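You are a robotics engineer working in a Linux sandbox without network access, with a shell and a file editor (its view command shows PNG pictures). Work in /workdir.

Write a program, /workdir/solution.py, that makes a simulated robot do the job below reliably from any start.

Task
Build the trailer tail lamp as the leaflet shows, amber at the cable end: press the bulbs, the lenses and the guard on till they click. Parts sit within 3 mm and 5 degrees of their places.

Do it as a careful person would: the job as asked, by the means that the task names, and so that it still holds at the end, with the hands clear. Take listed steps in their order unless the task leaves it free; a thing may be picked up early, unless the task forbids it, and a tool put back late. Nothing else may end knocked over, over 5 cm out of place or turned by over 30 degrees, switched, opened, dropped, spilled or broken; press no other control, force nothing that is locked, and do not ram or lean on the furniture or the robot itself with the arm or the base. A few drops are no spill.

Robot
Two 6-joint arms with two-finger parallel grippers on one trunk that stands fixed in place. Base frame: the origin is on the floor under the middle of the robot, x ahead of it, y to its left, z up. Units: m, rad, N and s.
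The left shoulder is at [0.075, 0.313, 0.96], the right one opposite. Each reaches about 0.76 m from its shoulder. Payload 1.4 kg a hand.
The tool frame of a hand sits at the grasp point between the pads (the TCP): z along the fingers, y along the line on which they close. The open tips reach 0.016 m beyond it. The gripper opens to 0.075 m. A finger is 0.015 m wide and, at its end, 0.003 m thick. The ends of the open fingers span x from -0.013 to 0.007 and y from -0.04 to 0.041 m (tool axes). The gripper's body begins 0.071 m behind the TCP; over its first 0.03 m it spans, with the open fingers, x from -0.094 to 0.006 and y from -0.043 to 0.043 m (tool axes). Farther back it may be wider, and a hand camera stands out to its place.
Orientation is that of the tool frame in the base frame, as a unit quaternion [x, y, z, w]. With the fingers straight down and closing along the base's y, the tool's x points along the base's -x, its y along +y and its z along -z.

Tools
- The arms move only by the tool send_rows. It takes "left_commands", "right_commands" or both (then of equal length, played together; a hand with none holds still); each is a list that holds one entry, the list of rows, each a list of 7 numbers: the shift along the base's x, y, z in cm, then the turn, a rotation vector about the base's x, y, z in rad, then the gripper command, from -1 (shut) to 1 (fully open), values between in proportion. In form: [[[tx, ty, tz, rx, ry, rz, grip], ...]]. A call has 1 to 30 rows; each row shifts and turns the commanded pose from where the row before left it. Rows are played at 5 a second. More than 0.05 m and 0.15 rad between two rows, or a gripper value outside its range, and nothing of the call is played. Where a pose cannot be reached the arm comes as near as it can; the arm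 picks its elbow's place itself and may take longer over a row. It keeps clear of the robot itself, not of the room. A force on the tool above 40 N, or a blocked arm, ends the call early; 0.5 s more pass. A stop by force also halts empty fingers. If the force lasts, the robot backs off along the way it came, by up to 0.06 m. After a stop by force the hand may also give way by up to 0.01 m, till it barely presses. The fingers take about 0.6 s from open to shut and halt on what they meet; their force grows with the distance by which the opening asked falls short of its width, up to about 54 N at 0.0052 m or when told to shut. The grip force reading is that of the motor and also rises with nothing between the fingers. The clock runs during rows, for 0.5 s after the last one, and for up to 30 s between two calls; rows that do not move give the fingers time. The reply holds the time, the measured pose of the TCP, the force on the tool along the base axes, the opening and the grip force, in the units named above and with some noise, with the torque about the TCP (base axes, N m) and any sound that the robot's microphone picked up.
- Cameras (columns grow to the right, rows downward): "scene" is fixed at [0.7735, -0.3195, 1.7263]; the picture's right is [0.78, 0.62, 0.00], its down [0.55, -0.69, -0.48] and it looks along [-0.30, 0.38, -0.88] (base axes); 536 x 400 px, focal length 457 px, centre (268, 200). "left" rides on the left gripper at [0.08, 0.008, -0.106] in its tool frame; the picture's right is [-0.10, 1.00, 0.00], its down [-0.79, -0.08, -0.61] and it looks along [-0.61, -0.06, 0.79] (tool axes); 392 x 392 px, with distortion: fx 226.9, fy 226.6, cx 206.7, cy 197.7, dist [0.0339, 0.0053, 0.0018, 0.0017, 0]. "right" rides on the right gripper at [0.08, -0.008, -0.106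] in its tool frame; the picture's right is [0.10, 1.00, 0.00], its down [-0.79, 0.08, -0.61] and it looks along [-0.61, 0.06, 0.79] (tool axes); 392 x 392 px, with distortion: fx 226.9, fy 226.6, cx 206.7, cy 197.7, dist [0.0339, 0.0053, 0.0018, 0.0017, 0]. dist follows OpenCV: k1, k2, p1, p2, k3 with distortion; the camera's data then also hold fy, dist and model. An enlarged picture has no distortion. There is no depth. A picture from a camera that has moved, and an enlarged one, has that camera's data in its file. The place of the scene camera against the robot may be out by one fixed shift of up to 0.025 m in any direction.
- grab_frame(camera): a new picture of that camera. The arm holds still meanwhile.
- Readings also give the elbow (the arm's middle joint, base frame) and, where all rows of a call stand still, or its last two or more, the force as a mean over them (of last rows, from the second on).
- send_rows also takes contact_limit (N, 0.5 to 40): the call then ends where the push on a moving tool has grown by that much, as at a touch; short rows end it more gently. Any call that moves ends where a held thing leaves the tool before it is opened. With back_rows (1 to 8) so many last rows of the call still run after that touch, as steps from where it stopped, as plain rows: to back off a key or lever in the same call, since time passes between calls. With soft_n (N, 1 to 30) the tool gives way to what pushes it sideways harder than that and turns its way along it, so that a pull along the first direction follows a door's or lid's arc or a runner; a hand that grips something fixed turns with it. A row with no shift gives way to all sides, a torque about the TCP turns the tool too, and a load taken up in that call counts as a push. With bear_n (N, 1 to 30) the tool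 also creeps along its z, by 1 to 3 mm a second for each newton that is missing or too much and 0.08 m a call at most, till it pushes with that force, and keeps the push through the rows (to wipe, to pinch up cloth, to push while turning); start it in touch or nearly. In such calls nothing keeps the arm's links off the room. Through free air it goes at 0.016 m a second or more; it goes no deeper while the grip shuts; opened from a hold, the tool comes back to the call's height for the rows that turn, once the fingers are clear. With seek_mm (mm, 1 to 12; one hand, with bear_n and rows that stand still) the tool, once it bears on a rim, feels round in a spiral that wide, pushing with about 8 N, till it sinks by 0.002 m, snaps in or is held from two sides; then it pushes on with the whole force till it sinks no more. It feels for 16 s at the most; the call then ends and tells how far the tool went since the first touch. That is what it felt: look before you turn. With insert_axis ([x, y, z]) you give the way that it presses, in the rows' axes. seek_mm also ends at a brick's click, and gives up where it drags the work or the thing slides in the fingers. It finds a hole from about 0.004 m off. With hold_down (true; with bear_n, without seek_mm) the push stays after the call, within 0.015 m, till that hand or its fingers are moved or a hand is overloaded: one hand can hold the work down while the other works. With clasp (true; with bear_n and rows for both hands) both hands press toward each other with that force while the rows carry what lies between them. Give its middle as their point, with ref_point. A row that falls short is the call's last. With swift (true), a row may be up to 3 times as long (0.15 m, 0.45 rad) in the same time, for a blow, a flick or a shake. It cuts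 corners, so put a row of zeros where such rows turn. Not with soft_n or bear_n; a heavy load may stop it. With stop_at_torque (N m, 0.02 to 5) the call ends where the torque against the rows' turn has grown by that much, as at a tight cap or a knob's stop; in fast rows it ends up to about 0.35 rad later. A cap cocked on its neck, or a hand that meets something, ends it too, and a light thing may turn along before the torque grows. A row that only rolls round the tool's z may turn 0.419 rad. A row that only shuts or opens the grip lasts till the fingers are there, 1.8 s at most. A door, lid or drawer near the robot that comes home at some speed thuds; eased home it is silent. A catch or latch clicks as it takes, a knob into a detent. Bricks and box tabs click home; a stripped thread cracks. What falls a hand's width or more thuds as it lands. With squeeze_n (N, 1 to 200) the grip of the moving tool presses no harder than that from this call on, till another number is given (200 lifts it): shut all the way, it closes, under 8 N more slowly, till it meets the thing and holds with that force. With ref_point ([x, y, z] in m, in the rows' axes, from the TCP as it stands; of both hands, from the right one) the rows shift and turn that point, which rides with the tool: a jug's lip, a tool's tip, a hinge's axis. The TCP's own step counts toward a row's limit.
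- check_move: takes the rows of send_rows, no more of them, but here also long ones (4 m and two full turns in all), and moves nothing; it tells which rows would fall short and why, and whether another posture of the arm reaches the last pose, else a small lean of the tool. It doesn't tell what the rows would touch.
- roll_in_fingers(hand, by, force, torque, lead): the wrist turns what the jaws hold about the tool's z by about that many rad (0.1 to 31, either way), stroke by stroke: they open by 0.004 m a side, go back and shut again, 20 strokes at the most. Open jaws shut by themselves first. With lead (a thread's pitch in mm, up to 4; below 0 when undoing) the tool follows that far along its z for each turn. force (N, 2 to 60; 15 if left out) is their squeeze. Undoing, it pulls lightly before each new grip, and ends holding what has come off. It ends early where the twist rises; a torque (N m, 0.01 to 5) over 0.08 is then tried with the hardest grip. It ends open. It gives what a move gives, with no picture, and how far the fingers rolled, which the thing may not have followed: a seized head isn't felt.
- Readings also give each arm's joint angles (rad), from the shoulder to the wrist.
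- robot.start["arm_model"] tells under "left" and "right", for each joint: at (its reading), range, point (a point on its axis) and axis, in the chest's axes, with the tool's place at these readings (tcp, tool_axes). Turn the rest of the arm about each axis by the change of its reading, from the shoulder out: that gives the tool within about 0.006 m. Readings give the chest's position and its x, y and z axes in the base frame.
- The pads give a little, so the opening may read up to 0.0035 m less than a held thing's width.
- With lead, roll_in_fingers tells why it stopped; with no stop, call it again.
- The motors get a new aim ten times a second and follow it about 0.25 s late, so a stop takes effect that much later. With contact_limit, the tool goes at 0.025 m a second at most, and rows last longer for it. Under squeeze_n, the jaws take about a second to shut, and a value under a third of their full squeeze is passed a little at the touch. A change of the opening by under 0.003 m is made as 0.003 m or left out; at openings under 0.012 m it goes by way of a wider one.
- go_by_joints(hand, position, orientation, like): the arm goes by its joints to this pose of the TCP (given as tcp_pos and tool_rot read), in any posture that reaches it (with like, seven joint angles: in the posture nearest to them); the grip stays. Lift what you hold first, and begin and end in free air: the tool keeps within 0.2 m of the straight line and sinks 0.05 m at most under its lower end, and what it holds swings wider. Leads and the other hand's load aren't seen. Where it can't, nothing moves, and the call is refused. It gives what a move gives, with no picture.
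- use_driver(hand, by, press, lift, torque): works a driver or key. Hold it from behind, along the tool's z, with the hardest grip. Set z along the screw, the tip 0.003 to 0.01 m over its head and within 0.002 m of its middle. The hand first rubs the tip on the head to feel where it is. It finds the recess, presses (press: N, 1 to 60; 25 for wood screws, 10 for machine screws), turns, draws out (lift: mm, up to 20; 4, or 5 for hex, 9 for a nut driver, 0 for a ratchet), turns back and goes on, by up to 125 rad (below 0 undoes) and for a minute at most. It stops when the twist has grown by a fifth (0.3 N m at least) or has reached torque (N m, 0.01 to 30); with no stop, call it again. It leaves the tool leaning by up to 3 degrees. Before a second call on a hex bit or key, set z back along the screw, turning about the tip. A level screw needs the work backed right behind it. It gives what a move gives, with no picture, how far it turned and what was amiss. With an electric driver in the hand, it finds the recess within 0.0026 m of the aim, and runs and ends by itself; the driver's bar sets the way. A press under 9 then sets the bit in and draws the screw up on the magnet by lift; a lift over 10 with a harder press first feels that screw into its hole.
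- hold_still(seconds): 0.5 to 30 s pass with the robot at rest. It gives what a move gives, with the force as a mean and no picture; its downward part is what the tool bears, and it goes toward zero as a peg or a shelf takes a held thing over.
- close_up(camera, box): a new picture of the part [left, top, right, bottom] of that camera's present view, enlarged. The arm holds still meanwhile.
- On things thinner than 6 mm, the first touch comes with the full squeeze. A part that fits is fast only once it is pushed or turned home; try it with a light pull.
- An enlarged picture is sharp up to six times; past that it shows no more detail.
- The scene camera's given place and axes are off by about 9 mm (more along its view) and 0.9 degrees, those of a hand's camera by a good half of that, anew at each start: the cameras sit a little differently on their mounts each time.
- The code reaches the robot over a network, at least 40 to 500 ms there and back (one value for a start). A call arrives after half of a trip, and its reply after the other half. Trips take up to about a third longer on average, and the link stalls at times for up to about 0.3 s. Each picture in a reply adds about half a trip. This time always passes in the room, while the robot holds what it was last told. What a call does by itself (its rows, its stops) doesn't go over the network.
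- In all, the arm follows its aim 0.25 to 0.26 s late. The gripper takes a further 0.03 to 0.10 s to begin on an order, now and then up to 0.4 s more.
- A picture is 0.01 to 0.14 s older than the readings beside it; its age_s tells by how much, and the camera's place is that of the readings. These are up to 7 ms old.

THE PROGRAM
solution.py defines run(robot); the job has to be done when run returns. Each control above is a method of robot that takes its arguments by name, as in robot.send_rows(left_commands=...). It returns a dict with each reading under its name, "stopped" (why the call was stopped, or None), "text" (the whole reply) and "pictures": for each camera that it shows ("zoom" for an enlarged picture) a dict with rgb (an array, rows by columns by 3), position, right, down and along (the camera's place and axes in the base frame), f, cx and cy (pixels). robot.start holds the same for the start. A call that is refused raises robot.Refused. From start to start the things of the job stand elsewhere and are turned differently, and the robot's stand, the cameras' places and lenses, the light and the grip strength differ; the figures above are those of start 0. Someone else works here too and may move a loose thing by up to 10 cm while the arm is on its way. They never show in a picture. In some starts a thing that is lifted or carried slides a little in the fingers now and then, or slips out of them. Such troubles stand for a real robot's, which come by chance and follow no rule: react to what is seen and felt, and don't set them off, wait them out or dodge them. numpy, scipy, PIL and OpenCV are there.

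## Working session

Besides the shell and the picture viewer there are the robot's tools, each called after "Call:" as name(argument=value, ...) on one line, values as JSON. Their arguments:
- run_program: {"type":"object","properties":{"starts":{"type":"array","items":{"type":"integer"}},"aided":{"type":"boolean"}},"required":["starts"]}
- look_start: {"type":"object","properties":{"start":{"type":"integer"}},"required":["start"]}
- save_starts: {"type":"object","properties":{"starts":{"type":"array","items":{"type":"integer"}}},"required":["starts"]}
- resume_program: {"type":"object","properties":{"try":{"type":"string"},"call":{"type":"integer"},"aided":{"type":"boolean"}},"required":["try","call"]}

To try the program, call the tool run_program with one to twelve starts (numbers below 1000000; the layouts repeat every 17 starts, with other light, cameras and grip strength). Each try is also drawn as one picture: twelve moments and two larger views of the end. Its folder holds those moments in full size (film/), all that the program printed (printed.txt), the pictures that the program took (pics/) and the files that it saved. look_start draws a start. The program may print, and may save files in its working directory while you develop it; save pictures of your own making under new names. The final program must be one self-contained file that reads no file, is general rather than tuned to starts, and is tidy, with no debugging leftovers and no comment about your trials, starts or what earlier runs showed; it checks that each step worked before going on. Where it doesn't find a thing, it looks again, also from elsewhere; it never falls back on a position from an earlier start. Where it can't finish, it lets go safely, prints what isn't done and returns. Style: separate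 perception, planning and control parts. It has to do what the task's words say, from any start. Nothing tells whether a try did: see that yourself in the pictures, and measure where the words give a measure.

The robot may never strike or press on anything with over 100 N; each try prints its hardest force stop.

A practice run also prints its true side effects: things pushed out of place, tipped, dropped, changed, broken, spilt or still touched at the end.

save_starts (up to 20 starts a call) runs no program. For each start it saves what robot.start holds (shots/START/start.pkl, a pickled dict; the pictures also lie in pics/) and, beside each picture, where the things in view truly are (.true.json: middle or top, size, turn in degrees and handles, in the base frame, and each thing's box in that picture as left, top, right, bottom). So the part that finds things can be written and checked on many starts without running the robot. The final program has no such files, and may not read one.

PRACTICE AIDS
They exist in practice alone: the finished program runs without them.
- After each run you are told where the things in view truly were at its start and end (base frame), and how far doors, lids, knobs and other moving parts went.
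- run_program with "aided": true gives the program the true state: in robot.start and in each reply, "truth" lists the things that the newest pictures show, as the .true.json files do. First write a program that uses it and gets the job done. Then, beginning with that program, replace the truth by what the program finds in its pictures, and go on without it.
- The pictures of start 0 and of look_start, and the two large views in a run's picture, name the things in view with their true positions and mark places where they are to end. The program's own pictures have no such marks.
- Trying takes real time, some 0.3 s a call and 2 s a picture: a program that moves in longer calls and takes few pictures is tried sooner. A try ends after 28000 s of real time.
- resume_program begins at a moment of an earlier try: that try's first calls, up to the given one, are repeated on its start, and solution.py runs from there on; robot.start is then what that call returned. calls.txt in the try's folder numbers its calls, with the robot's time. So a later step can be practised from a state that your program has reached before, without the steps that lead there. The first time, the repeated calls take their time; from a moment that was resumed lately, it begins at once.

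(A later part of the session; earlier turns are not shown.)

```bash
cd /workdir; ls; wc -l src/*.py dev/*.py; cat src/p0_head.py src/p1_geometry.py src/p2_kinematics.py
```

```text
__pycache__
dev
mont.py
pics
runs
shots
solution.py
src
src_old
start0
v
    16 src/p0_head.py
   139 src/p1_geometry.py
   117 src/p2_kinematics.py
   280 src/p3a_camera.py
   127 src/p3b_shapes.py
    83 src/p3c_parts.py
   131 src/p3d_bench.py
   153 src/p4a_room.py
   253 src/p4b_planner.py
   100 src/p5a_arm.py
    85 dev/core.py
    94 dev/edge.py
    26 dev/kin0.py
    13 dev/layouts.py
    32 dev/lib.py
    26 dev/shapefit.py
    11 dev/show.py
    20 dev/t1.py
    45 dev/t10.py
    13 dev/t11.py
    13 dev/t12.py
    20 dev/t13.py
    19 dev/t14.py
    14 dev/t15.py
     9 dev/t16.py
     7 dev/t17.py
     7 dev/t18.py
    11 dev/t19.py
    24 dev/t2.py
    28 dev/t20.py
    14 dev/t21.py
    21 dev/t22.py
    45 dev/t23.py
    11 dev/t24.py
    11 dev/t25.py
    25 dev/t3.py
    25 dev/t4.py
    39 dev/t5.py
    10 dev/t6.py
    32 dev/t7.py
    27 dev/t8.py
    10 dev/t9.py
    62 dev/xp.py
  2248 total
"""Builds the trailer tail lamp: reflectors, bulbs, lenses and the stone guard.

The file has five parts: geometry, kinematics, perception, planning and control, followed by the job.
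Poses are 4 x 4 matrices. The world frame is the base frame, pinned to the bench by the lamp housing.
"""
import functools
import itertools
from dataclasses import dataclass, field

import cv2
import numpy as np
from scipy import ndimage
from scipy.optimize import least_squares
from scipy.spatial import ConvexHull
from scipy.spatial.transform import Rotation


# ======================================================================================================
# Geometry. Most functions also take stacks of angles and poses.
# ======================================================================================================

UP = np.array([0.0, 0.0, 1.0])
BENCH_Z = 0.74


def rot_about(axis, angle):
    m = np.zeros((*np.shape(angle), 3, 3))
    i, j = (axis + 1) % 3, (axis + 2) % 3
    m[..., axis, axis] = 1
    m[..., i, i] = m[..., j, j] = np.cos(angle)
    m[..., j, i], m[..., i, j] = np.sin(angle), -np.sin(angle)
    return m


rot_x, rot_y, rot_z = (functools.partial(rot_about, axis) for axis in range(3))


def rot_exp(vector):
    return cv2.Rodrigues(np.array(vector, float))[0]


def rot_log(matrix):
    return Rotation.from_matrix(matrix).as_rotvec()


def pose(rot=np.eye(3), at=(0, 0, 0)):
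    m = np.zeros((*np.broadcast_shapes(rot.shape[:-2], np.shape(at)[:-1]), 4, 4))
    m[..., :3, :3], m[..., :3, 3], m[..., 3, 3] = rot, at, 1
    return m


def turned(rot, vector):
    return (rot @ np.asarray(vector, float)[..., None])[..., 0]


def inverse(m):
    back = m[..., :3, :3].swapaxes(-1, -2)
    return pose(back, -turned(back, m[..., :3, 3]))


def apply(m, points):
    points = np.asarray(points, float)
    return points @ m[..., :3, :3].swapaxes(-1, -2) + (m[..., None, :3, 3] if points.ndim > 1 else m[..., :3, 3])


def shifted(m, by):
    return pose(m[..., :3, :3], m[..., :3, 3] + by)


def twist(x):
    """The pose with shift x[:3] and rotation vector x[3:6]."""
    return pose(rot_exp(x[3:6]), x[:3])


def untwist(m):
    return np.concatenate([m[..., :3, 3], rot_log(m[..., :3, :3])], -1)


def blend(a, b, t):
    turn = rot_log(b[:3, :3] @ a[:3, :3].T)
    return pose(rot_exp(turn * t) @ a[:3, :3], a[:3, 3] + t * (b[:3, 3] - a[:3, 3]))


def gap(a, b):
    """The distance and the angle between two poses."""
    cosine = ((a[..., :3, :3] * b[..., :3, :3]).sum((-1, -2)) - 1) / 2
    return np.linalg.norm(a[..., :3, 3] - b[..., :3, 3], axis=-1), np.arccos(np.clip(cosine, -1, 1))


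def unit(v):
    return v / (np.linalg.norm(v, axis=-1, keepdims=True) + 1e-12)


CORNERS = unit(np.array(list(itertools.product((-1.0, 0.0, 1.0), repeat=3))))


def angle_between(a, b):
    return np.arctan2(np.linalg.norm(np.cross(a, b)), np.dot(a, b))


def turn_between(a, b):
    """The shortest rotation that takes direction a to direction b."""
    return rot_exp(unit(np.cross(unit(a), unit(b))) * angle_between(a, b))


def heading(v):
    return np.arctan2(v[..., 1], v[..., 0])


def circle(count):
    return np.arange(count) * 2 * np.pi / count


def on_bench(x, y, yaw=0.0):
    return pose(rot_z(yaw), (x, y, BENCH_Z))


def flat_distance(a, b):
    return np.hypot(a[0] - b[0], a[1] - b[1])


class Solid:
    """A convex body, given by points whose hull it is."""

    def __init__(self, points, planes=None):
        self.points = np.asarray(points, float)
        self.planes = np.unique(np.round(ConvexHull(points).equations, 7), axis=0) if planes is None else planes
        self.low, self.high = self.points.min(0), self.points.max(0)

    @classmethod
    def box(cls, xs, ys, zs):
        return cls(list(itertools.product(xs, ys, zs)))

    @classmethod
    def round(cls, profile, x=0.0):
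        """A body of revolution about the vertical through (x, 0), from its (radius, height) pairs."""
        return cls([(x + r * np.cos(a), r * np.sin(a), z) for r, z in profile for a in circle(16)])

    def placed(self, m):
        normals = self.planes[:, :3] @ m[:3, :3].T
        return Solid(apply(m, self.points), np.c_[normals, self.planes[:, 3] - normals @ m[:3, 3]])

    def distance(self, points):
        """Each point's distance from the box around the body."""
        return np.linalg.norm(np.maximum(np.maximum(self.low - points, points - self.high), 0), axis=-1)

    def hides(self, points, eye):
        """Which points the body hides from the eye."""
        length = np.linalg.norm(eye - points, axis=1)
        slope = (eye - points) @ self.planes[:, :3].T / length[:, None]
        slope[np.abs(slope) < 1e-9] = 1e-9
        t = -(points @ self.planes[:, :3].T + self.planes[:, 3]) / slope
        enter, leave = np.where(slope < 0, t, -9).max(1), np.where(slope > 0, t, 9).min(1)
        return (leave > np.maximum(enter, 0) + 0.0015) & (enter < length)


# ======================================================================================================
# Kinematics: the arm as it is read, and the arm as the pictures show it to be
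# ======================================================================================================

SIDES = ("left", "right")
ARM_FOOT = {"left": np.array([0.06, 0.3, 0.96]), "right": np.array([0.06, -0.3, 0.96])}
SHOULDER, UPPER_ARM, FOREARM, WRIST, ELBOW_BEND = 0.02, 0.264, 0.25224, 0.074, 0.2402
TOOL = np.array([0.044, 0.0, 0.1663])
# Joints: azimuth, shoulder, elbow, wrist pitch, wrist yaw, roll.
JOINT_LOW = np.array([-2.0, -1.536, ELBOW_BEND + 0.1, -1.536, -1.536, -2.059])
JOINT_HIGH = np.array([2.0, 2.059, 3.054, 1.536, 1.536, 2.059])
BACKLASH = np.array([0.0029, 0.001, 0.0002, 0.0005, 0.0013, 0.0009])
FULL_OPENING, NO_LOAD = 0.075, np.zeros((0, 3))
PARKED = {side: np.array([1.35 * np.sign(foot[1]), -0.1, 1.7, 1.3, 0, 0]) for side, foot in ARM_FOOT.items()}


def hand_rot(azimuth, tilt):
    """The fingers lean by tilt towards azimuth and close across it; the camera looks that way too."""
    return rot_z(azimuth) @ rot_y(np.pi - tilt)


def link_pitches(q):
    return np.cumsum(q[..., 1:4], -1) - (0, ELBOW_BEND, 0)


def skeleton(side, q):
    """A point on each joint's axis, the axes, and the pose of the TCP."""
    plane, pitch = rot_z(q[..., 0]), link_pitches(q)
    steps = np.zeros((*q.shape, 3))
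    steps[..., 1, 0] = SHOULDER
    steps[..., 2:5, ::2] = np.stack([np.sin(pitch), np.cos(pitch)], -1) * [[UPPER_ARM], [FOREARM], [WRIST]]
    points = ARM_FOOT[side] + np.cumsum(steps, -2) @ plane.swapaxes(-1, -2)
    wrist = plane @ rot_y(pitch[..., 2])
    hand = wrist @ rot_x(q[..., 4]) @ rot_z(q[..., 5])
    axes = np.stack([plane[..., 2], *[plane[..., 1]] * 3, wrist[..., 0], hand[..., 2]], -2)
    return points, axes, pose(hand, points[..., 5, :] + hand @ TOOL)


def forward(side, q):
    return skeleton(side, q)[2]


def backward(side, m):
    """The joint angles for a pose of the TCP; not numbers if it is too far."""
    w = apply(m, -TOOL) - ARM_FOOT[side]
    azimuth = heading(w)
    r = rot_z(-azimuth) @ m[..., :3, :3]
    pitch = np.arctan2(r[..., 0, 2], r[..., 2, 2]) % (2 * np.pi)
    x, z = np.hypot(w[..., 0], w[..., 1]) - SHOULDER - WRIST * np.sin(pitch), w[..., 2] - WRIST * np.cos(pitch)
    cosine = (x * x + z * z - UPPER_ARM ** 2 - FOREARM ** 2) / (2 * UPPER_ARM * FOREARM)
    bend = np.arccos(np.where(np.abs(cosine) <= 1, cosine, np.nan))
    shoulder = np.arctan2(x, z) - np.arctan2(FOREARM * np.sin(bend), UPPER_ARM + FOREARM * np.cos(bend))
    elbow = bend + ELBOW_BEND
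    return np.stack([azimuth, shoulder, elbow, pitch - shoulder - elbow,
                     -np.arcsin(np.clip(r[..., 1, 2], -1, 1)), np.arctan2(r[..., 1, 0], r[..., 1, 1])], -1)


def joint_room(q):
    """How far the joints are from their nearest end."""
    return np.nan_to_num(np.minimum(q - JOINT_LOW, JOINT_HIGH - q).min(-1), nan=-1.0)


class ArmModel:
    """Maps joint readings to true poses; it learns from pictures of the housing."""

    # Expected sizes of: joint zeros (6), sag (3), the foot's pose (6), the camera's mount (6).
    SPREAD = np.r_[0.004, 0.015, 0.015, 0.05, 0.015, 0.06, [0.008] * 3,
                   [0.03] * 3, 0.012, 0.015, 0.03, [0.004] * 3, [0.006] * 3]
    # The shares of the upper arm, the forearm and the hand in the weight about each joint.
    LEVERS = np.array([[0, 0.5, 0, 0, 0, 0], [0, 0.4, 0.75, 0, 0, 0], [0, 0.1, 0.25, 1, 0, 0]])

    def __init__(self, side, mount):
        self.side, self.given_mount = side, mount
        self.sightings = []
        self.adopt(np.zeros(len(self.SPREAD)))

    def adopt(self, x):
        self.x = x
        self.foot = pose(at=ARM_FOOT[self.side]) @ twist(x[9:15]) @ pose(at=-ARM_FOOT[self.side])
        self.mount = self.given_mount @ twist(x[15:21])

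    def share_trunk(self, other):
        """Takes the trunk's place from the other arm's model."""
        moved = untwist(pose(at=-ARM_FOOT[self.side]) @ other.foot @ pose(at=ARM_FOOT[self.side]))
        self.adopt(np.r_[self.x[:9], moved, self.x[15:]])

    def offsets(self, q):
        return self.x[:6] + np.sin(link_pitches(q)) @ self.LEVERS * np.r_[0, self.x[6:9], 0, 0]

    def tcp(self, q):
        return self.foot @ forward(self.side, q + self.offsets(q))

    def camera(self, q):
        return self.tcp(q) @ self.mount

    def joints(self, m):
        """The readings at which the TCP truly has this pose."""
        q = backward(self.side, inverse(self.foot) @ m)
        return q - self.offsets(q - self.x[:6])

    def learn(self, q, housing, seen, covariance):
        """Takes in that at readings q the housing had the pose seen in the camera's frame."""
        tcp = apply(inverse(self.camera(q) @ seen), self.tcp(q)[:3, 3])
        lever = np.eye(6)
        lever[:3, 3:] = np.cross(np.eye(3), tcp)
        unmodelled = lever @ np.diag([0.0005] * 3 + [0.002] * 3) ** 2 @ lever.T
        self.sightings.append((q, housing, seen, np.linalg.cholesky(np.linalg.inv(covariance + unmodelled)).T))
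        self.adopt(least_squares(self.misfit, self.x, x_scale=self.SPREAD, max_nfev=8).x)

    def misfit(self, x):
        self.adopt(x)
        q, housing, seen, weight = map(np.array, zip(*self.sightings))
        errors = turned(weight, untwist(inverse(self.camera(q) @ seen) @ housing))
        errors /= (1 + (errors ** 2).sum(1, keepdims=True) / 40) ** 0.25
        return np.r_[errors.ravel(), x / self.SPREAD]
```

```bash
cd /workdir; cat src/p3a_camera.py
```

```text
# ======================================================================================================
# Perception, 1: pictures, and fitting the outline of a shape to them
# ======================================================================================================

# From the logarithms of red, green and blue to redness, blueness and (with less weight) brightness.
HUE_AXES = np.float32([[0.5, -0.25, 0.06], [-0.5, -0.25, 0.06], [0, 0.5, 0.06]])
EDGE_BORDER = 70
BLOOM = 0.25    # pixels by which a bright area looks wider than it is


def given_pose(picture):
    u, _, v = np.linalg.svd(np.array([picture["right"], picture["down"], picture["along"]], float).T)
    return pose(u @ v, picture["position"])


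def stitch(tiles):
    """One picture from enlarged parts of a camera's view."""
    f = min(tile["f"] for tile in tiles)
    spans = [(np.array([[0, 0], tile["rgb"].shape[1::-1]]) - (tile["cx"], tile["cy"])) * f / tile["f"] for tile in tiles]
    low, high = np.min(spans, (0, 1)), np.max(spans, (0, 1))
    rgb = np.zeros((*np.floor(high - low).astype(int)[::-1], 3), np.uint8)
    for tile, span in zip(tiles, spans):
        k = f / tile["f"]
        corner = np.maximum(np.floor(span[0] - low).astype(int), 0)
        part = rgb[corner[1]:int(span[1, 1] - low[1]) + 1, corner[0]:int(span[1, 0] - low[0]) + 1]
        part[:] = cv2.warpAffine(np.ascontiguousarray(tile["rgb"], np.uint8),
                                 np.c_[k * np.eye(2), span[0] - low - corner + (k - 1) / 2], part.shape[1::-1],
                                 flags=cv2.INTER_CUBIC, borderMode=cv2.BORDER_REPLICATE)
    return dict(tiles[0], rgb=rgb, f=f, cx=-low[0], cy=-low[1])


class View:
    """An undistorted picture, with its camera's pose and the bodies of the hand that stand in it."""

    def __init__(self, picture, arm=None, q=None, blinds=()):
        self.given, self.arm, self.q, self.blinds = given_pose(picture), arm, q, blinds
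        self.f = picture["f"]
        self.centre = np.array([picture["cx"], picture["cy"]]) - 0.5
        self.rgb = np.ascontiguousarray(picture["rgb"], np.uint8)
        self.size = np.array(self.rgb.shape[1::-1])
        if picture.get("dist") is not None:
            lens = np.array([[self.f, 0, self.centre[0]], [0, picture["fy"], self.centre[1]], [0, 0, 1]])
            ideal = np.array([[self.f, 0, self.centre[0]], [0, self.f, self.centre[1]], [0, 0, 1]])
            maps = cv2.initUndistortRectifyMap(lens, np.array(picture["dist"], float), None, ideal,
                                               tuple(map(int, self.size)), cv2.CV_32FC1)
            self.rgb = cv2.remap(self.rgb, *maps, cv2.INTER_CUBIC, borderMode=cv2.BORDER_REPLICATE)
        light = np.log(self.rgb.astype(np.float32) + 20)
        self.maps = {"grey": np.sqrt(self.rgb.astype(np.float32) / 255).mean(2), "colour": light @ HUE_AXES}
        self.edge_maps = {}
        self.locate(self.given if arm is None else arm.camera(q))

    def locate(self, camera):
        self.pose, self.from_world, self.eye = camera, inverse(camera), camera[:3, 3]

    def project(self, points):
        c = apply(self.from_world, points)
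        return self.f * c[..., :2] / np.maximum(c[..., 2:], 1e-3) + self.centre

    def rays(self, pixels):
        flat = (np.asarray(pixels, float) - self.centre) / self.f
        return unit(np.concatenate([flat, np.ones_like(flat[..., :1])], -1)) @ self.pose[:3, :3].T

    def at_height(self, pixels, z):
        rays = self.rays(pixels)
        return self.eye + rays * (z - self.eye[2]) / np.minimum(rays[..., 2:], -1e-3)

    def scale(self, point):
        """Pixels per metre at a point."""
        return self.f / max(apply(self.from_world, point)[2], 0.02)

    def shows(self, points, solids=(), border=3):
        pixels, local = self.project(points), apply(self.from_world, points)
        seen = ((pixels > border) & (pixels < self.size - 1 - border)).all(1) & (local[:, 2] > 0.02)
        for solid in self.blinds:
            seen[seen] = ~solid.hides(local[seen], np.zeros(3))
        for solid in solids:
            seen[seen] = ~solid.hides(points[seen], self.eye)
        return seen

    def sample(self, name, pixels):
        pixels = pixels.astype(np.float32)
        return cv2.remap(self.maps[name], pixels[..., 0], pixels[..., 1], cv2.INTER_LINEAR,
                         borderMode=cv2.BORDER_REPLICATE)

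    def edges(self, name, shrink, contrast):
        """A shrunk map's slopes, and its edges as the cosine and sine of twice their direction; all saturate."""
        if (name, shrink, contrast) not in self.edge_maps:
            image = cv2.resize(self.maps[name], None, fx=shrink, fy=shrink, interpolation=cv2.INTER_AREA)
            gy, gx = np.gradient(np.atleast_3d(cv2.GaussianBlur(image, (0, 0), 0.8)) / contrast, axis=(0, 1))
            energy = (gx * gx + gy * gy).sum(2) + 0.25
            maps = (np.tanh(gx[..., 0] / 3), np.tanh(gy[..., 0] / 3),
                    (gx * gx - gy * gy).sum(2) / energy, 2 * (gx * gy).sum(2) / energy)
            self.edge_maps[name, shrink, contrast] = [np.pad(m, EDGE_BORDER) for m in maps]
        return self.edge_maps[name, shrink, contrast]


# An outline is an array with one row per point: its place, its tangent, and the way to its brighter side
# (zero if either side may be the brighter).

def ring(radius, z, count, outward=0, x=0.0):
    out = rot_z(circle(count))[..., 0]
    return np.c_[out * radius + (x, 0, z), np.cross(UP, out), out * outward]


def line(a, b, count, bright=(0, 0, 0)):
    a, b = np.array(a, float), np.array(b, float)
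    t = 0.05 + 0.9 * (np.arange(count)[:, None] + 0.5) / count
    return np.c_[a + t * (b - a), np.tile(unit(b - a), (count, 1)), np.tile(bright, (count, 1))]


def oblong(xs, ys, z, counts, outward=0):
    return np.concatenate(
        [line((xs[0], y, z), (xs[1], y, z), counts[0], (0, s * outward, 0)) for y, s in zip(ys, (-1, 1))]
        + [line((x, ys[0], z), (x, ys[1], z), counts[1], (s * outward, 0, 0)) for x, s in zip(xs, (-1, 1))])


def silhouette(profile, eye, step):
    """The outline, as seen from the eye, of a convex body of revolution given by (radius, height) pairs."""
    points = np.concatenate([ring(r, z, 48)[:, :3] for r, z in profile])
    along = unit(points.mean(0) - eye)
    right = unit(np.cross(along, np.eye(3)[np.abs(along).argmin()]))
    local = (points - eye) @ np.array([right, np.cross(along, right), along]).T
    flat = local[:, :2] / local[:, 2:] * local[:, 2].mean()
    corners = ConvexHull(flat).vertices
    corners = np.r_[corners, corners[0]]
    way = np.r_[0, np.cumsum(np.linalg.norm(np.diff(flat[corners], axis=0), axis=1))]
    marks = np.arange(step / 2, way[-1], step)
    here, ahead = (np.array([np.interp(s, way, column) for column in points[corners].T]).T for s in (marks, marks + 1e-4))
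    return np.c_[here, unit(ahead - here), 0 * here]


def facing(outline, eye, least=0.0):
    """The points of a ring that lie on the eye's side of its axis."""
    out = unit(outline[:, :3] * (1, 1, 0))
    return outline[(unit(eye - outline[:, :3]) * out).sum(1) > least]


def unhidden(outline, solids, eye):
    for solid in solids:
        outline = outline[~solid.hides(outline[:, :3], eye)]
    return outline


def find_edges(view, name, pixels, normals, signs, reach):
    """For each pixel, the offset along its normal of the best edge within reach, and that edge's slope."""
    step = max(0.5, reach / 16)
    s = np.arange(-reach - 4 * step, reach + 4.01 * step, step)
    along = pixels[:, None] + s[None, :, None] * normals[:, None]
    across = max(1.5, 2 * step) * normals[:, None, ::-1] * (1, -1)
    profile = sum(view.sample(name, along + k * across) for k in (-1, 0, 1)) / 3
    slope = ndimage.gaussian_filter1d(profile, 1.4, axis=1, order=1) / step
    if slope.ndim == 3:
        slope = np.linalg.norm(slope, axis=2)
    else:
        slope = np.where(signs[:, None] == 0, np.abs(slope), slope * signs[:, None])
    inner = slope[:, 1:-1]
    merit = np.maximum(inner, 0) ** 0.7 * np.exp(-0.5 * (s[1:-1] / (0.6 * reach + 0.5)) ** 2)
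    merit[(inner < slope[:, :-2]) | (inner <= slope[:, 2:])] = 0
    rows, best = np.arange(len(pixels)), merit.argmax(1) + 1
    a, b, c = slope[rows, best - 1], slope[rows, best], slope[rows, best + 1]
    offset = s[best] + step * np.clip(0.5 * (a - c) / np.minimum(a - 2 * b + c, -1e-9), -1, 1)
    return offset, np.where(merit.max(1) > 0, b * 2 * step, 0)


def outline_in(view, shape, m, solids):
    """The visible points of a shape's outline at pose m: their places in it, pixels, normals and bright sides."""
    outline = shape.outline(apply(inverse(m), view.eye))
    points, tangents, brights = np.split(outline[view.shows(apply(m, outline[:, :3]), solids)], 3, axis=1)
    pixels = view.project(apply(m, points))
    normals = unit(view.project(apply(m, points + 1e-4 * tangents)) - pixels)[:, ::-1] * (-1, 1)
    bright = view.project(apply(m, points + 1e-4 * brights)) - pixels
    return points, pixels, normals, np.sign(np.round((bright * normals).sum(1), 9))


@dataclass
class Fit:
    pose: np.ndarray
    covariance: np.ndarray
    support: float      # the share of the visible outline that lies on edges of the picture
    quality: float = 0.0    # also weighs how well the edges' directions agree, and how much is in view


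def fit_outline(view, shape, start, spread, reaches, solids, prior):
    """Moves a shape from start till its outline lies on the picture's edges.

    spread: how far the pose may be from prior, as three shifts and three turns in the world's axes.
    reaches: how far to look for edges in each round, in metres at the shape.
    """
    root = np.kron(np.eye(2), prior[:3, :3]) / np.array(spread)[:, None]
    m, stiffness = start, root.T @ root
    for reach in reaches:
        points, pixels, normals, signs = outline_in(view, shape, m, solids)
        if len(points) < 12:
            return Fit(m, np.linalg.inv(stiffness), 0.0)
        width = max(1.5, reach * view.scale(apply(m, points.mean(0))))
        offsets, slopes = find_edges(view, shape.map, pixels, normals, signs, width)
        targets = pixels + (offsets + BLOOM * signs)[:, None] * normals
        strength, noise = np.clip(slopes / shape.contrast, 0, 1), max(0.35, 0.2 * width)
        for _ in range(4):
            error, jacobian = edge_errors(view, m, points, targets, normals)
            weight = strength ** 2 / (noise ** 2 + error ** 2) / 4
            information = stiffness + jacobian.T @ (jacobian * weight[:, None])
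            pull = stiffness @ untwist(inverse(prior) @ m) + jacobian.T @ (weight * error)
            m = m @ twist(-np.linalg.solve(information, pull))
    return Fit(m, np.linalg.inv(information), np.mean((np.abs(error) < max(0.8, 0.35 * width)) & (strength > 0.4)))


def edge_errors(view, m, points, targets, normals):
    """The distances in pixels of a shape's points from their edges, and how they change with its pose."""
    local = view.from_world @ m
    c = apply(local, points)
    flat = c[:, :2] / c[:, 2:]
    error = ((view.f * flat + view.centre - targets) * normals).sum(1)
    gradient = (view.f / c[:, 2:] * np.c_[normals, -(flat * normals).sum(1)]) @ local[:3, :3]
    return error, np.c_[gradient, np.cross(points, gradient)]


def slide_outline(view, shape, m, reach, solids=()):
    """Slides a shape's outline across the picture by up to reach (m); gives the best pose and its merit."""
    points, pixels, normals, signs = outline_in(view, shape, m, solids)
    if len(points) < 12:
        return m, 0.0
    centre = apply(m, points.mean(0))
    shrink = min(1.0, 0.7 ** round(np.log(800 / view.scale(centre)) / np.log(0.7)))
    span = min(int(reach * view.scale(centre) * shrink) + 1, EDGE_BORDER - 1)
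    slope_x, slope_y, cosine, sine = view.edges(shape.map, shrink, shape.contrast)
    merit = 0
    for (u, v), (nx, ny), sign in zip(np.round((pixels + 0.5) * shrink - 0.5).astype(int) + EDGE_BORDER, normals, signs):
        window = np.s_[v - span:v + span + 1, u - span:u + span + 1]
        if sign:
            merit = merit + sign * (nx * slope_x[window] + ny * slope_y[window])
        else:
            merit = merit + (nx * nx - ny * ny) * cosine[window] + 2 * nx * ny * sine[window]
    shift = (np.array(np.unravel_index(merit.argmax(), merit.shape))[::-1] - span) / shrink
    turn = turn_between(centre - view.eye, view.rays(view.project(centre) + shift))
    return pose(at=view.eye) @ pose(turn) @ pose(at=-view.eye) @ m, merit.max() / len(points)


def best_fit(view, shape, starts, reach, spread, solids=(), finest=0.001):
    """Slides a shape from each of several poses, and fits it from the two that do best."""
    slid = sorted(((*slide_outline(view, shape, m, reach, solids), m) for m in starts), key=lambda each: -each[1])
    fits = []
    for m, merit, start in slid[:2]:
        fit = fit_outline(view, shape, m, spread, (0.003, 0.002, 0.0015, 0.001, finest), solids, start)
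        outline = shape.outline(apply(inverse(fit.pose), view.eye))
        in_view = view.shows(apply(fit.pose, outline[:, :3]), solids).mean()
        fit.quality = (fit.support + merit) / 2 * min(1.0, in_view / 0.6)
        fits.append(fit)
    return max(fits, key=lambda fit: fit.quality)


def match_plan(view, plan, centre, radius, yaws, count, solids=()):
    """The poses at which the picture, laid flat at the plan's height, looks most like the plan."""
    half = int(radius / plan.step) + plan.image.shape[1] // 2
    lens = np.array([[view.f, 0, view.centre[0]], [0, view.f, view.centre[1]], [0, 0, 1]])
    grid = np.array([[plan.step, 0, -half * plan.step], [0, plan.step, -half * plan.step], [0, 0, plan.height], [0, 0, 1]])
    blur = 0.7 * plan.step * view.f / (1.4 * (view.eye[2] - BENCH_Z))
    blurred = cv2.GaussianBlur(view.maps["colour"], (0, 0), max(0.5, blur))
    grain = np.random.default_rng(0).normal(0, 0.02, (2 * half, 2 * half, 3)).astype(np.float32)
    peaks = []
    for yaw in yaws:
        frame = on_bench(*centre[:2], yaw)
        flat = cv2.warpPerspective(blurred, lens @ (view.from_world @ frame)[:3] @ grid, (2 * half, 2 * half),
                                   flags=cv2.WARP_INVERSE_MAP | cv2.INTER_LINEAR, borderMode=cv2.BORDER_REPLICATE)
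        merit = cv2.matchTemplate(flat + grain, plan.image, cv2.TM_CCOEFF_NORMED)
        rows, columns = np.nonzero((merit > 0.15) & (merit == cv2.dilate(merit, np.ones((7, 7), np.uint8))))
        middles = (np.c_[columns, rows] + np.array(plan.image.shape[1::-1]) // 2 - half) * plan.step
        poses = frame @ pose(at=np.c_[middles, 0 * rows])
        seen = view.shows(poses[:, :3, 3] + UP * plan.height) & (np.hypot(*middles.T) < radius)
        peaks += zip(merit[rows, columns][seen], poses[seen])
    poses = np.reshape([m for _, m in sorted(peaks, key=lambda peak: -peak[0])[:40 * count]], (-1, 4, 4))
    best = []
    for m in poses[view.shows(poses[:, :3, 3] + UP * plan.height, solids)]:
        if not any(np.less(gap(m, other), (0.015, 0.2)).all() for other in best):
            best.append(m)
            if len(best) == count:
                break
    return best
```

```bash
cd /workdir; cat src/p3b_shapes.py src/p3c_parts.py
```

```text
# ======================================================================================================
# Perception, 2: the shapes of the parts and of the hand
# ======================================================================================================

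# Colours, as their differences in redness, blueness and brightness from the bench.
METAL, PAPER, BLACK, ORANGE = (-0.1, 0.17, 0.0), (-0.08, 0.13, 0.05), (-0.1, 0.17, -0.25), (0.4, -0.3, -0.15)


class Plan:
    """A coarse picture of a shape from above, painted from boxes: (x range, y range, colour)."""

    def __init__(self, half_size, height, step, boxes):
        self.height, self.step = height, step
        xs, ys = (np.arange(-round(half / step), round(half / step) + 1) * step for half in half_size)
        self.image = np.zeros((len(ys), len(xs), 3), np.float32)
        for box_x, box_y, colour in boxes:
            cover_x, cover_y = (np.clip(np.minimum(v - low, high - v) / step + 0.5, 0, 1)
                                for v, (low, high) in ((xs, box_x), (ys, box_y)))
            self.image += np.outer(cover_y, cover_x)[..., None] * (colour - self.image)
        self.image = cv2.GaussianBlur(self.image, (0, 0), 1.0)

    @classmethod
    def spot(cls, radius, height, colour):
        side = (-0.85 * radius, 0.85 * radius)
        return cls((1.9 * radius, 1.9 * radius), height, radius / 5, [(side, side, colour)])


class Shape:
    """What a kind of thing looks like; outline(eye) gives its edges as seen from a place in its own frame."""
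    map = "colour"          # the picture's map in which they are sought
    contrast = 0.02         # the step in that map which counts as a clear edge
    yaws = (0.0,)           # the turns at which its plans are tried
    guesses = 16            # how many of their best matches are followed up
    height_doubt = 0.003    # how far a fit may move it up or down
    rests = (pose(),)       # the poses in which it is laid out on the bench
    falls = ()              # the poses in which it may lie after a fall
    least_quality = 0.6     # of a fit that counts as a find


class Housing(Shape):
    """Its origin is on the bench under the plate's middle; x runs away from the cable."""
    name, middle, size = "housing", (0, 0, 0.02), 0.2
    WELLS = (-0.102, -0.034, 0.034, 0.102)
    FLOOR, SOCKET_TOP, RIM = 0.020, 0.032, 0.034
    CABLE = [(x, 0, 0.011) for x in (-0.194, -0.19, -0.186)]
    map, contrast, least_quality = "grey", 0.03, 0.75
    yaws, rests = circle(72), (pose(), pose(rot_z(np.pi)))
    solids = ([Solid.box((-0.16, 0.16), (-0.047, 0.047), (0, 0.0195)),
               Solid.box((-0.2, -0.16), (-0.008, 0.008), (0, 0.018))]
              + [Solid.round([(0.0322, 0), (0.0322, 0.0335)], x) for x in WELLS]
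              + [Solid.box((s * 0.1384, s * 0.1536), (-0.027, 0.027), (0, 0.0315)) for s in (-1, 1)])
    plans = [Plan((0.19, 0.065), 0.024, 0.004,
                  [((-0.16, 0.16), (-0.047, 0.047), BLACK)]
                  + [((x - 0.022, x + 0.022), (-0.043, -0.034), PAPER) for x in WELLS]
                  + [((x - 0.009, x + 0.009), (-0.009, 0.009), METAL) for x in WELLS])]

    def outline(self, eye):
        labels = [oblong((x - 0.022, x + 0.022), (-0.043, -0.034), 0.0201, (10, 4), -1) for x in self.WELLS]
        slots = [oblong((x - 0.0076, x + 0.0076), (-0.0268, 0.0268), 0.032, (2, 8), -1) for x in (-0.146, 0.146)]
        plate = oblong((-0.16, 0.16), (-0.047, 0.047), 0.016, (40, 10), 1)
        towards = unit(eye - plate[:, :3])
        side_on = (towards * plate[:, 6:9]).sum(1)
        plate[side_on > 0, 2] = 0.003
        plate = plate[(side_on > -0.9 * towards[:, 2]) & (side_on < 0)]
        top = oblong((-0.156, 0.156), (-0.043, 0.043), self.FLOOR, (30, 8), 1)
        towards = unit(eye - top[:, :3])
        top = top[(towards * top[:, 6:9]).sum(1) < -1.1 * towards[:, 2]]
        low = unhidden(np.concatenate(labels + slots + [plate, top]), self.solids[2:], eye)
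        sockets = [np.r_[ring(0.011, self.SOCKET_TOP, 24, -1, x), ring(0.0078, 0.0313, 16, 1, x)] for x in self.WELLS]
        rims = np.concatenate([np.r_[ring(0.0322, self.RIM, 32, -1, x), ring(0.0287, self.RIM, 32, 1, x)]
                               for x in self.WELLS])
        return np.concatenate([low, rims] + sockets)


class Block(Shape):
    """The cork block for the bulbs. Its origin is on the bench under its middle; x runs along it."""
    name, middle, size = "block", (0, 0, 0.018), 0.13
    HOLES = (-0.084, -0.028, 0.028, 0.084)
    HOLE_FLOOR, TOP = 0.005, 0.018
    yaws, guesses = circle(90)[:45], 12
    solids = [Solid.box((-0.106, 0.106), (-0.022, 0.022), (0, TOP)),
              Solid.box((-0.126, 0.126), (-0.011, 0.011), (0, 0.003)),
              Solid.box((-0.121, 0.121), (-0.005, 0.005), (0, 0.006))]
    plans = [Plan((0.135, 0.032), TOP, 0.003,
                  [((-0.126, 0.126), (-0.011, 0.011), METAL), ((-0.106, 0.106), (-0.022, 0.022), (0.04, 0, -0.06))]
                  + [((x - 0.007, x + 0.007), (-0.007, 0.007), (0, 0.08, -0.3)) for x in HOLES])]

    def outline(self, eye):
        tabs = unhidden(oblong((-0.126, 0.126), (-0.011, 0.011), 0.002, (56, 5)), self.solids[:1], eye)
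        return np.concatenate([oblong((-0.106, 0.106), (-0.022, 0.022), self.TOP, (24, 6)), tabs[np.abs(tabs[:, 0]) > 0.106]]
                              + [ring(0.0076, self.TOP, 16, 0, x) for x in self.HOLES])


class Leaflet(Shape):
    """Its origin is the middle of its face's lower edge; y runs to its back."""
    name, middle, size = "leaflet", (0, 0, 0), 0.3
    FACE = [(-0.21, 0, 0.002), (0.21, 0, 0.002), (0.21, 0.153, 0.265), (-0.21, 0.153, 0.265)]
    contrast, yaws, guesses, least_quality = 0.03, circle(90), 3, 0.7
    solids = [Solid(FACE + [(-0.21, 0.193, 0), (0.21, 0.193, 0)])]
    plans = [Plan((0.24, 0.035), 0.0, 0.005, [((-0.21, 0.21), (0, 0.035), PAPER)])]

    def outline(self, eye):
        return np.concatenate([line(self.FACE[k - 1], self.FACE[k], n) for k, n in enumerate((20, 40, 20))])


# Sections of a finger in the tool frame: z, the x of its back edge, and its thickness.
FINGER = np.array([(0.016, -0.013, 0.003), (0, -0.0215, 0.006), (-0.02, -0.037, 0.01), (-0.041, -0.054, 0.02),
                   (-0.054, -0.096, 0.029), (-0.07, -0.096, 0.029)])
FINGER_FRONT = 0.007
PALM = Solid.box((-0.098, 0.007), (-0.047, 0.047), (-0.105, -0.064))
TRUNK = [Solid.box((-0.08, 0.16), (-0.44, 0.44), (0.8, 0.85)), Solid.box((-0.08, 0.01), (-0.035, 0.035), (0.85, 1.6)),
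         *(Solid.box((x - 0.04, x + 0.04), (y - 0.04, y + 0.04), (0.85, 1.0)) for x, y, _ in ARM_FOOT.values())]


def hand_solids(width, margin=0.0015):
    """The gripper's body and its fingers, in the tool frame."""
    return [PALM] + [Solid([(x, side * (width / 2 + y), z + margin) for z, back, thick in FINGER[pair]
                            for x in (back, FINGER_FRONT + margin) for y in (-margin, thick + margin)])
                     for side in (-1, 1) for pair in ([0, 2], [2, 3], [3, 4, 5])]


def arm_solids(model, q):
    """An arm's links and its hand, roughly."""
    joints, _, tcp = skeleton(model.side, q)
    ends = apply(model.foot, np.r_[joints[1:5], apply(tcp, [(-0.03, 0, -0.06)])])
    return [Solid(np.r_[a + 0.05 * CORNERS, b + 0.05 * CORNERS]) for a, b in zip(ends, ends[1:])]

def lying(height, tilt, count):
    """The poses of a round part on its side, with its origin at this height."""
    return tuple(pose(rot_z(circle(count)) @ rot_y(-tilt), UP * height))


class Reflector(Shape):
    """Its origin is in the middle of its foot."""
    name, middle, size = "reflector", (0, 0, 0.011), 0.026
    RADIUS, HEIGHT = 0.023, 0.022
    solids = [Solid.round([(RADIUS, 0), (RADIUS, HEIGHT)])]
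    plans = [Plan.spot(RADIUS, 0.016, METAL)]
    falls = (pose(rot_y(np.pi), UP * HEIGHT), *lying(RADIUS, np.pi / 2, 24))

    def outline(self, eye):
        hole, rim, foot = ring(0.0114, 0.001, 24), ring(self.RADIUS, self.HEIGHT, 48), ring(self.RADIUS, 0, 32)
        if eye[2] < 0:
            return np.r_[foot, hole, facing(rim, eye)]
        if eye[2] < self.HEIGHT + 0.003:
            return np.r_[facing(foot, eye), facing(rim, eye)]
        through = hole[:, :3] + (eye - hole[:, :3]) * self.HEIGHT / eye[2]
        return np.r_[rim, ring(0.0211, self.HEIGHT, 48), facing(foot, eye), hole[np.hypot(*through.T[:2]) < 0.02]]


class Lens(Shape):
    """Its origin is in the middle of its foot."""
    name, middle, size = "lens", (0, 0, 0.023), 0.036
    RADIUS, HEIGHT = 0.028, 0.046
    PROFILE = [(0.028, 0), (0.028, 0.0296), (0.0269, 0.0344), (0.0238, 0.0402), (0.0179, 0.046)]
    solids = [Solid.round(PROFILE)]
    plans = [Plan.spot(0.03, 0.024, colour) for colour in (ORANGE, PAPER)]
    falls = (pose(rot_y(np.pi), UP * HEIGHT), *lying(RADIUS, np.pi / 2, 24))

    def outline(self, eye):
        end = ring(*self.PROFILE[-1], 32) if eye[2] > self.HEIGHT else facing(ring(*self.PROFILE[0], 32), eye)
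        return np.r_[silhouette(self.PROFILE, eye, 0.002), end]


class Bulb(Shape):
    """Its origin is in the middle of its globe; z runs from the cap to the crown."""
    name, middle, size = "bulb", (0, 0, 0), 0.029
    RADIUS, FOOT, NECK, LEAN = 0.012, -0.028, -0.0108, np.radians(79)
    CAP = [(0.0035, FOOT), (0.00725, -0.0249), (0.00725, NECK)]
    GLOBE = [(0.00725, NECK), (0.0114, -0.0032), (0.012, 0.001), (0.0112, 0.0063), (0.008, 0.0103), (0.004, 0.012)]
    height_doubt, least_quality = 0.0005, 0.65
    solids = [Solid.round(CAP), Solid.round(GLOBE)]
    plans = [Plan.spot(0.012, 0.016, colour) for colour in (ORANGE, PAPER)]
    rests = (pose(at=UP * (Block.HOLE_FLOOR - FOOT)), *lying(RADIUS, LEAN, 24))

    def outline(self, eye):
        globe, cap = silhouette(self.GLOBE, eye, 0.001), silhouette(self.CAP, eye, 0.0008)
        cap = np.r_[cap[cap[:, 2] < self.NECK - 0.001], facing(ring(*self.CAP[-1], 32), eye, 0.3)]
        return np.r_[unhidden(globe[globe[:, 2] > self.NECK + 0.001], self.solids[:1], eye),
                     unhidden(cap, self.solids[1:], eye)]


class Guard(Shape):
    """Its origin is on the bench under its middle; x runs along it."""
    name, middle, size = "guard", (0, 0, 0.057), 0.16
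    HEIGHT, END = 0.062, 0.146
    yaws, guesses, least_quality = circle(120)[:60], 4, 0.68
    solids = ([Solid.box((x - 0.0025, x + 0.0025), (-0.022, 0.022), (0, 0.062)) for x in (-0.146, 0.146)]
              + [Solid.box((-0.146, 0.146), (s * 0.019, s * 0.022), (0.052, 0.062)) for s in (-1, 1)]
              + [Solid.box((x - 0.003, x + 0.003), (-0.019, 0.019), (0.052, 0.062)) for x in (-0.068, 0, 0.068)])
    plans = [Plan((0.16, 0.036), HEIGHT - 0.003, 0.0025,
                  [((-0.146, 0.146), (y - 0.002, y + 0.002), METAL) for y in (-0.0205, 0.0205)]
                  + [((x - 0.003, x + 0.003), (-0.022, 0.022), METAL) for x in (-0.146, -0.068, 0, 0.068, 0.146)])]

    def outline(self, eye):
        top = self.HEIGHT - 0.0003
        edges = [line((-0.143, y, top), (0.143, y, top), 36) for y in (-0.022, -0.019, 0.019, 0.022)]
        edges += [line((x + dx, -0.019, top), (x + dx, 0.019, top), 8) for x in (-0.068, 0, 0.068) for dx in (-0.003, 0.003)]
        for x in (-self.END, self.END):
            near = x + 0.0025 * np.sign(eye[0] - x)
            edges += [line((x + dx, -0.022, top), (x + dx, 0.022, top), 8) for dx in (-0.0025, 0.0025)]
            edges += [line((near, y, 0), (near, y, 0.052), 6) for y in (-0.022, 0.022)]
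            edges.append(line((near, -0.022, 0), (near, 0.022, 0), 6))
        return unhidden(np.concatenate(edges), self.solids, eye)


HOUSING, BLOCK, LEAFLET = Housing(), Block(), Leaflet()
REFLECTOR, LENS, BULB, GUARD = Reflector(), Lens(), Bulb(), Guard()
```

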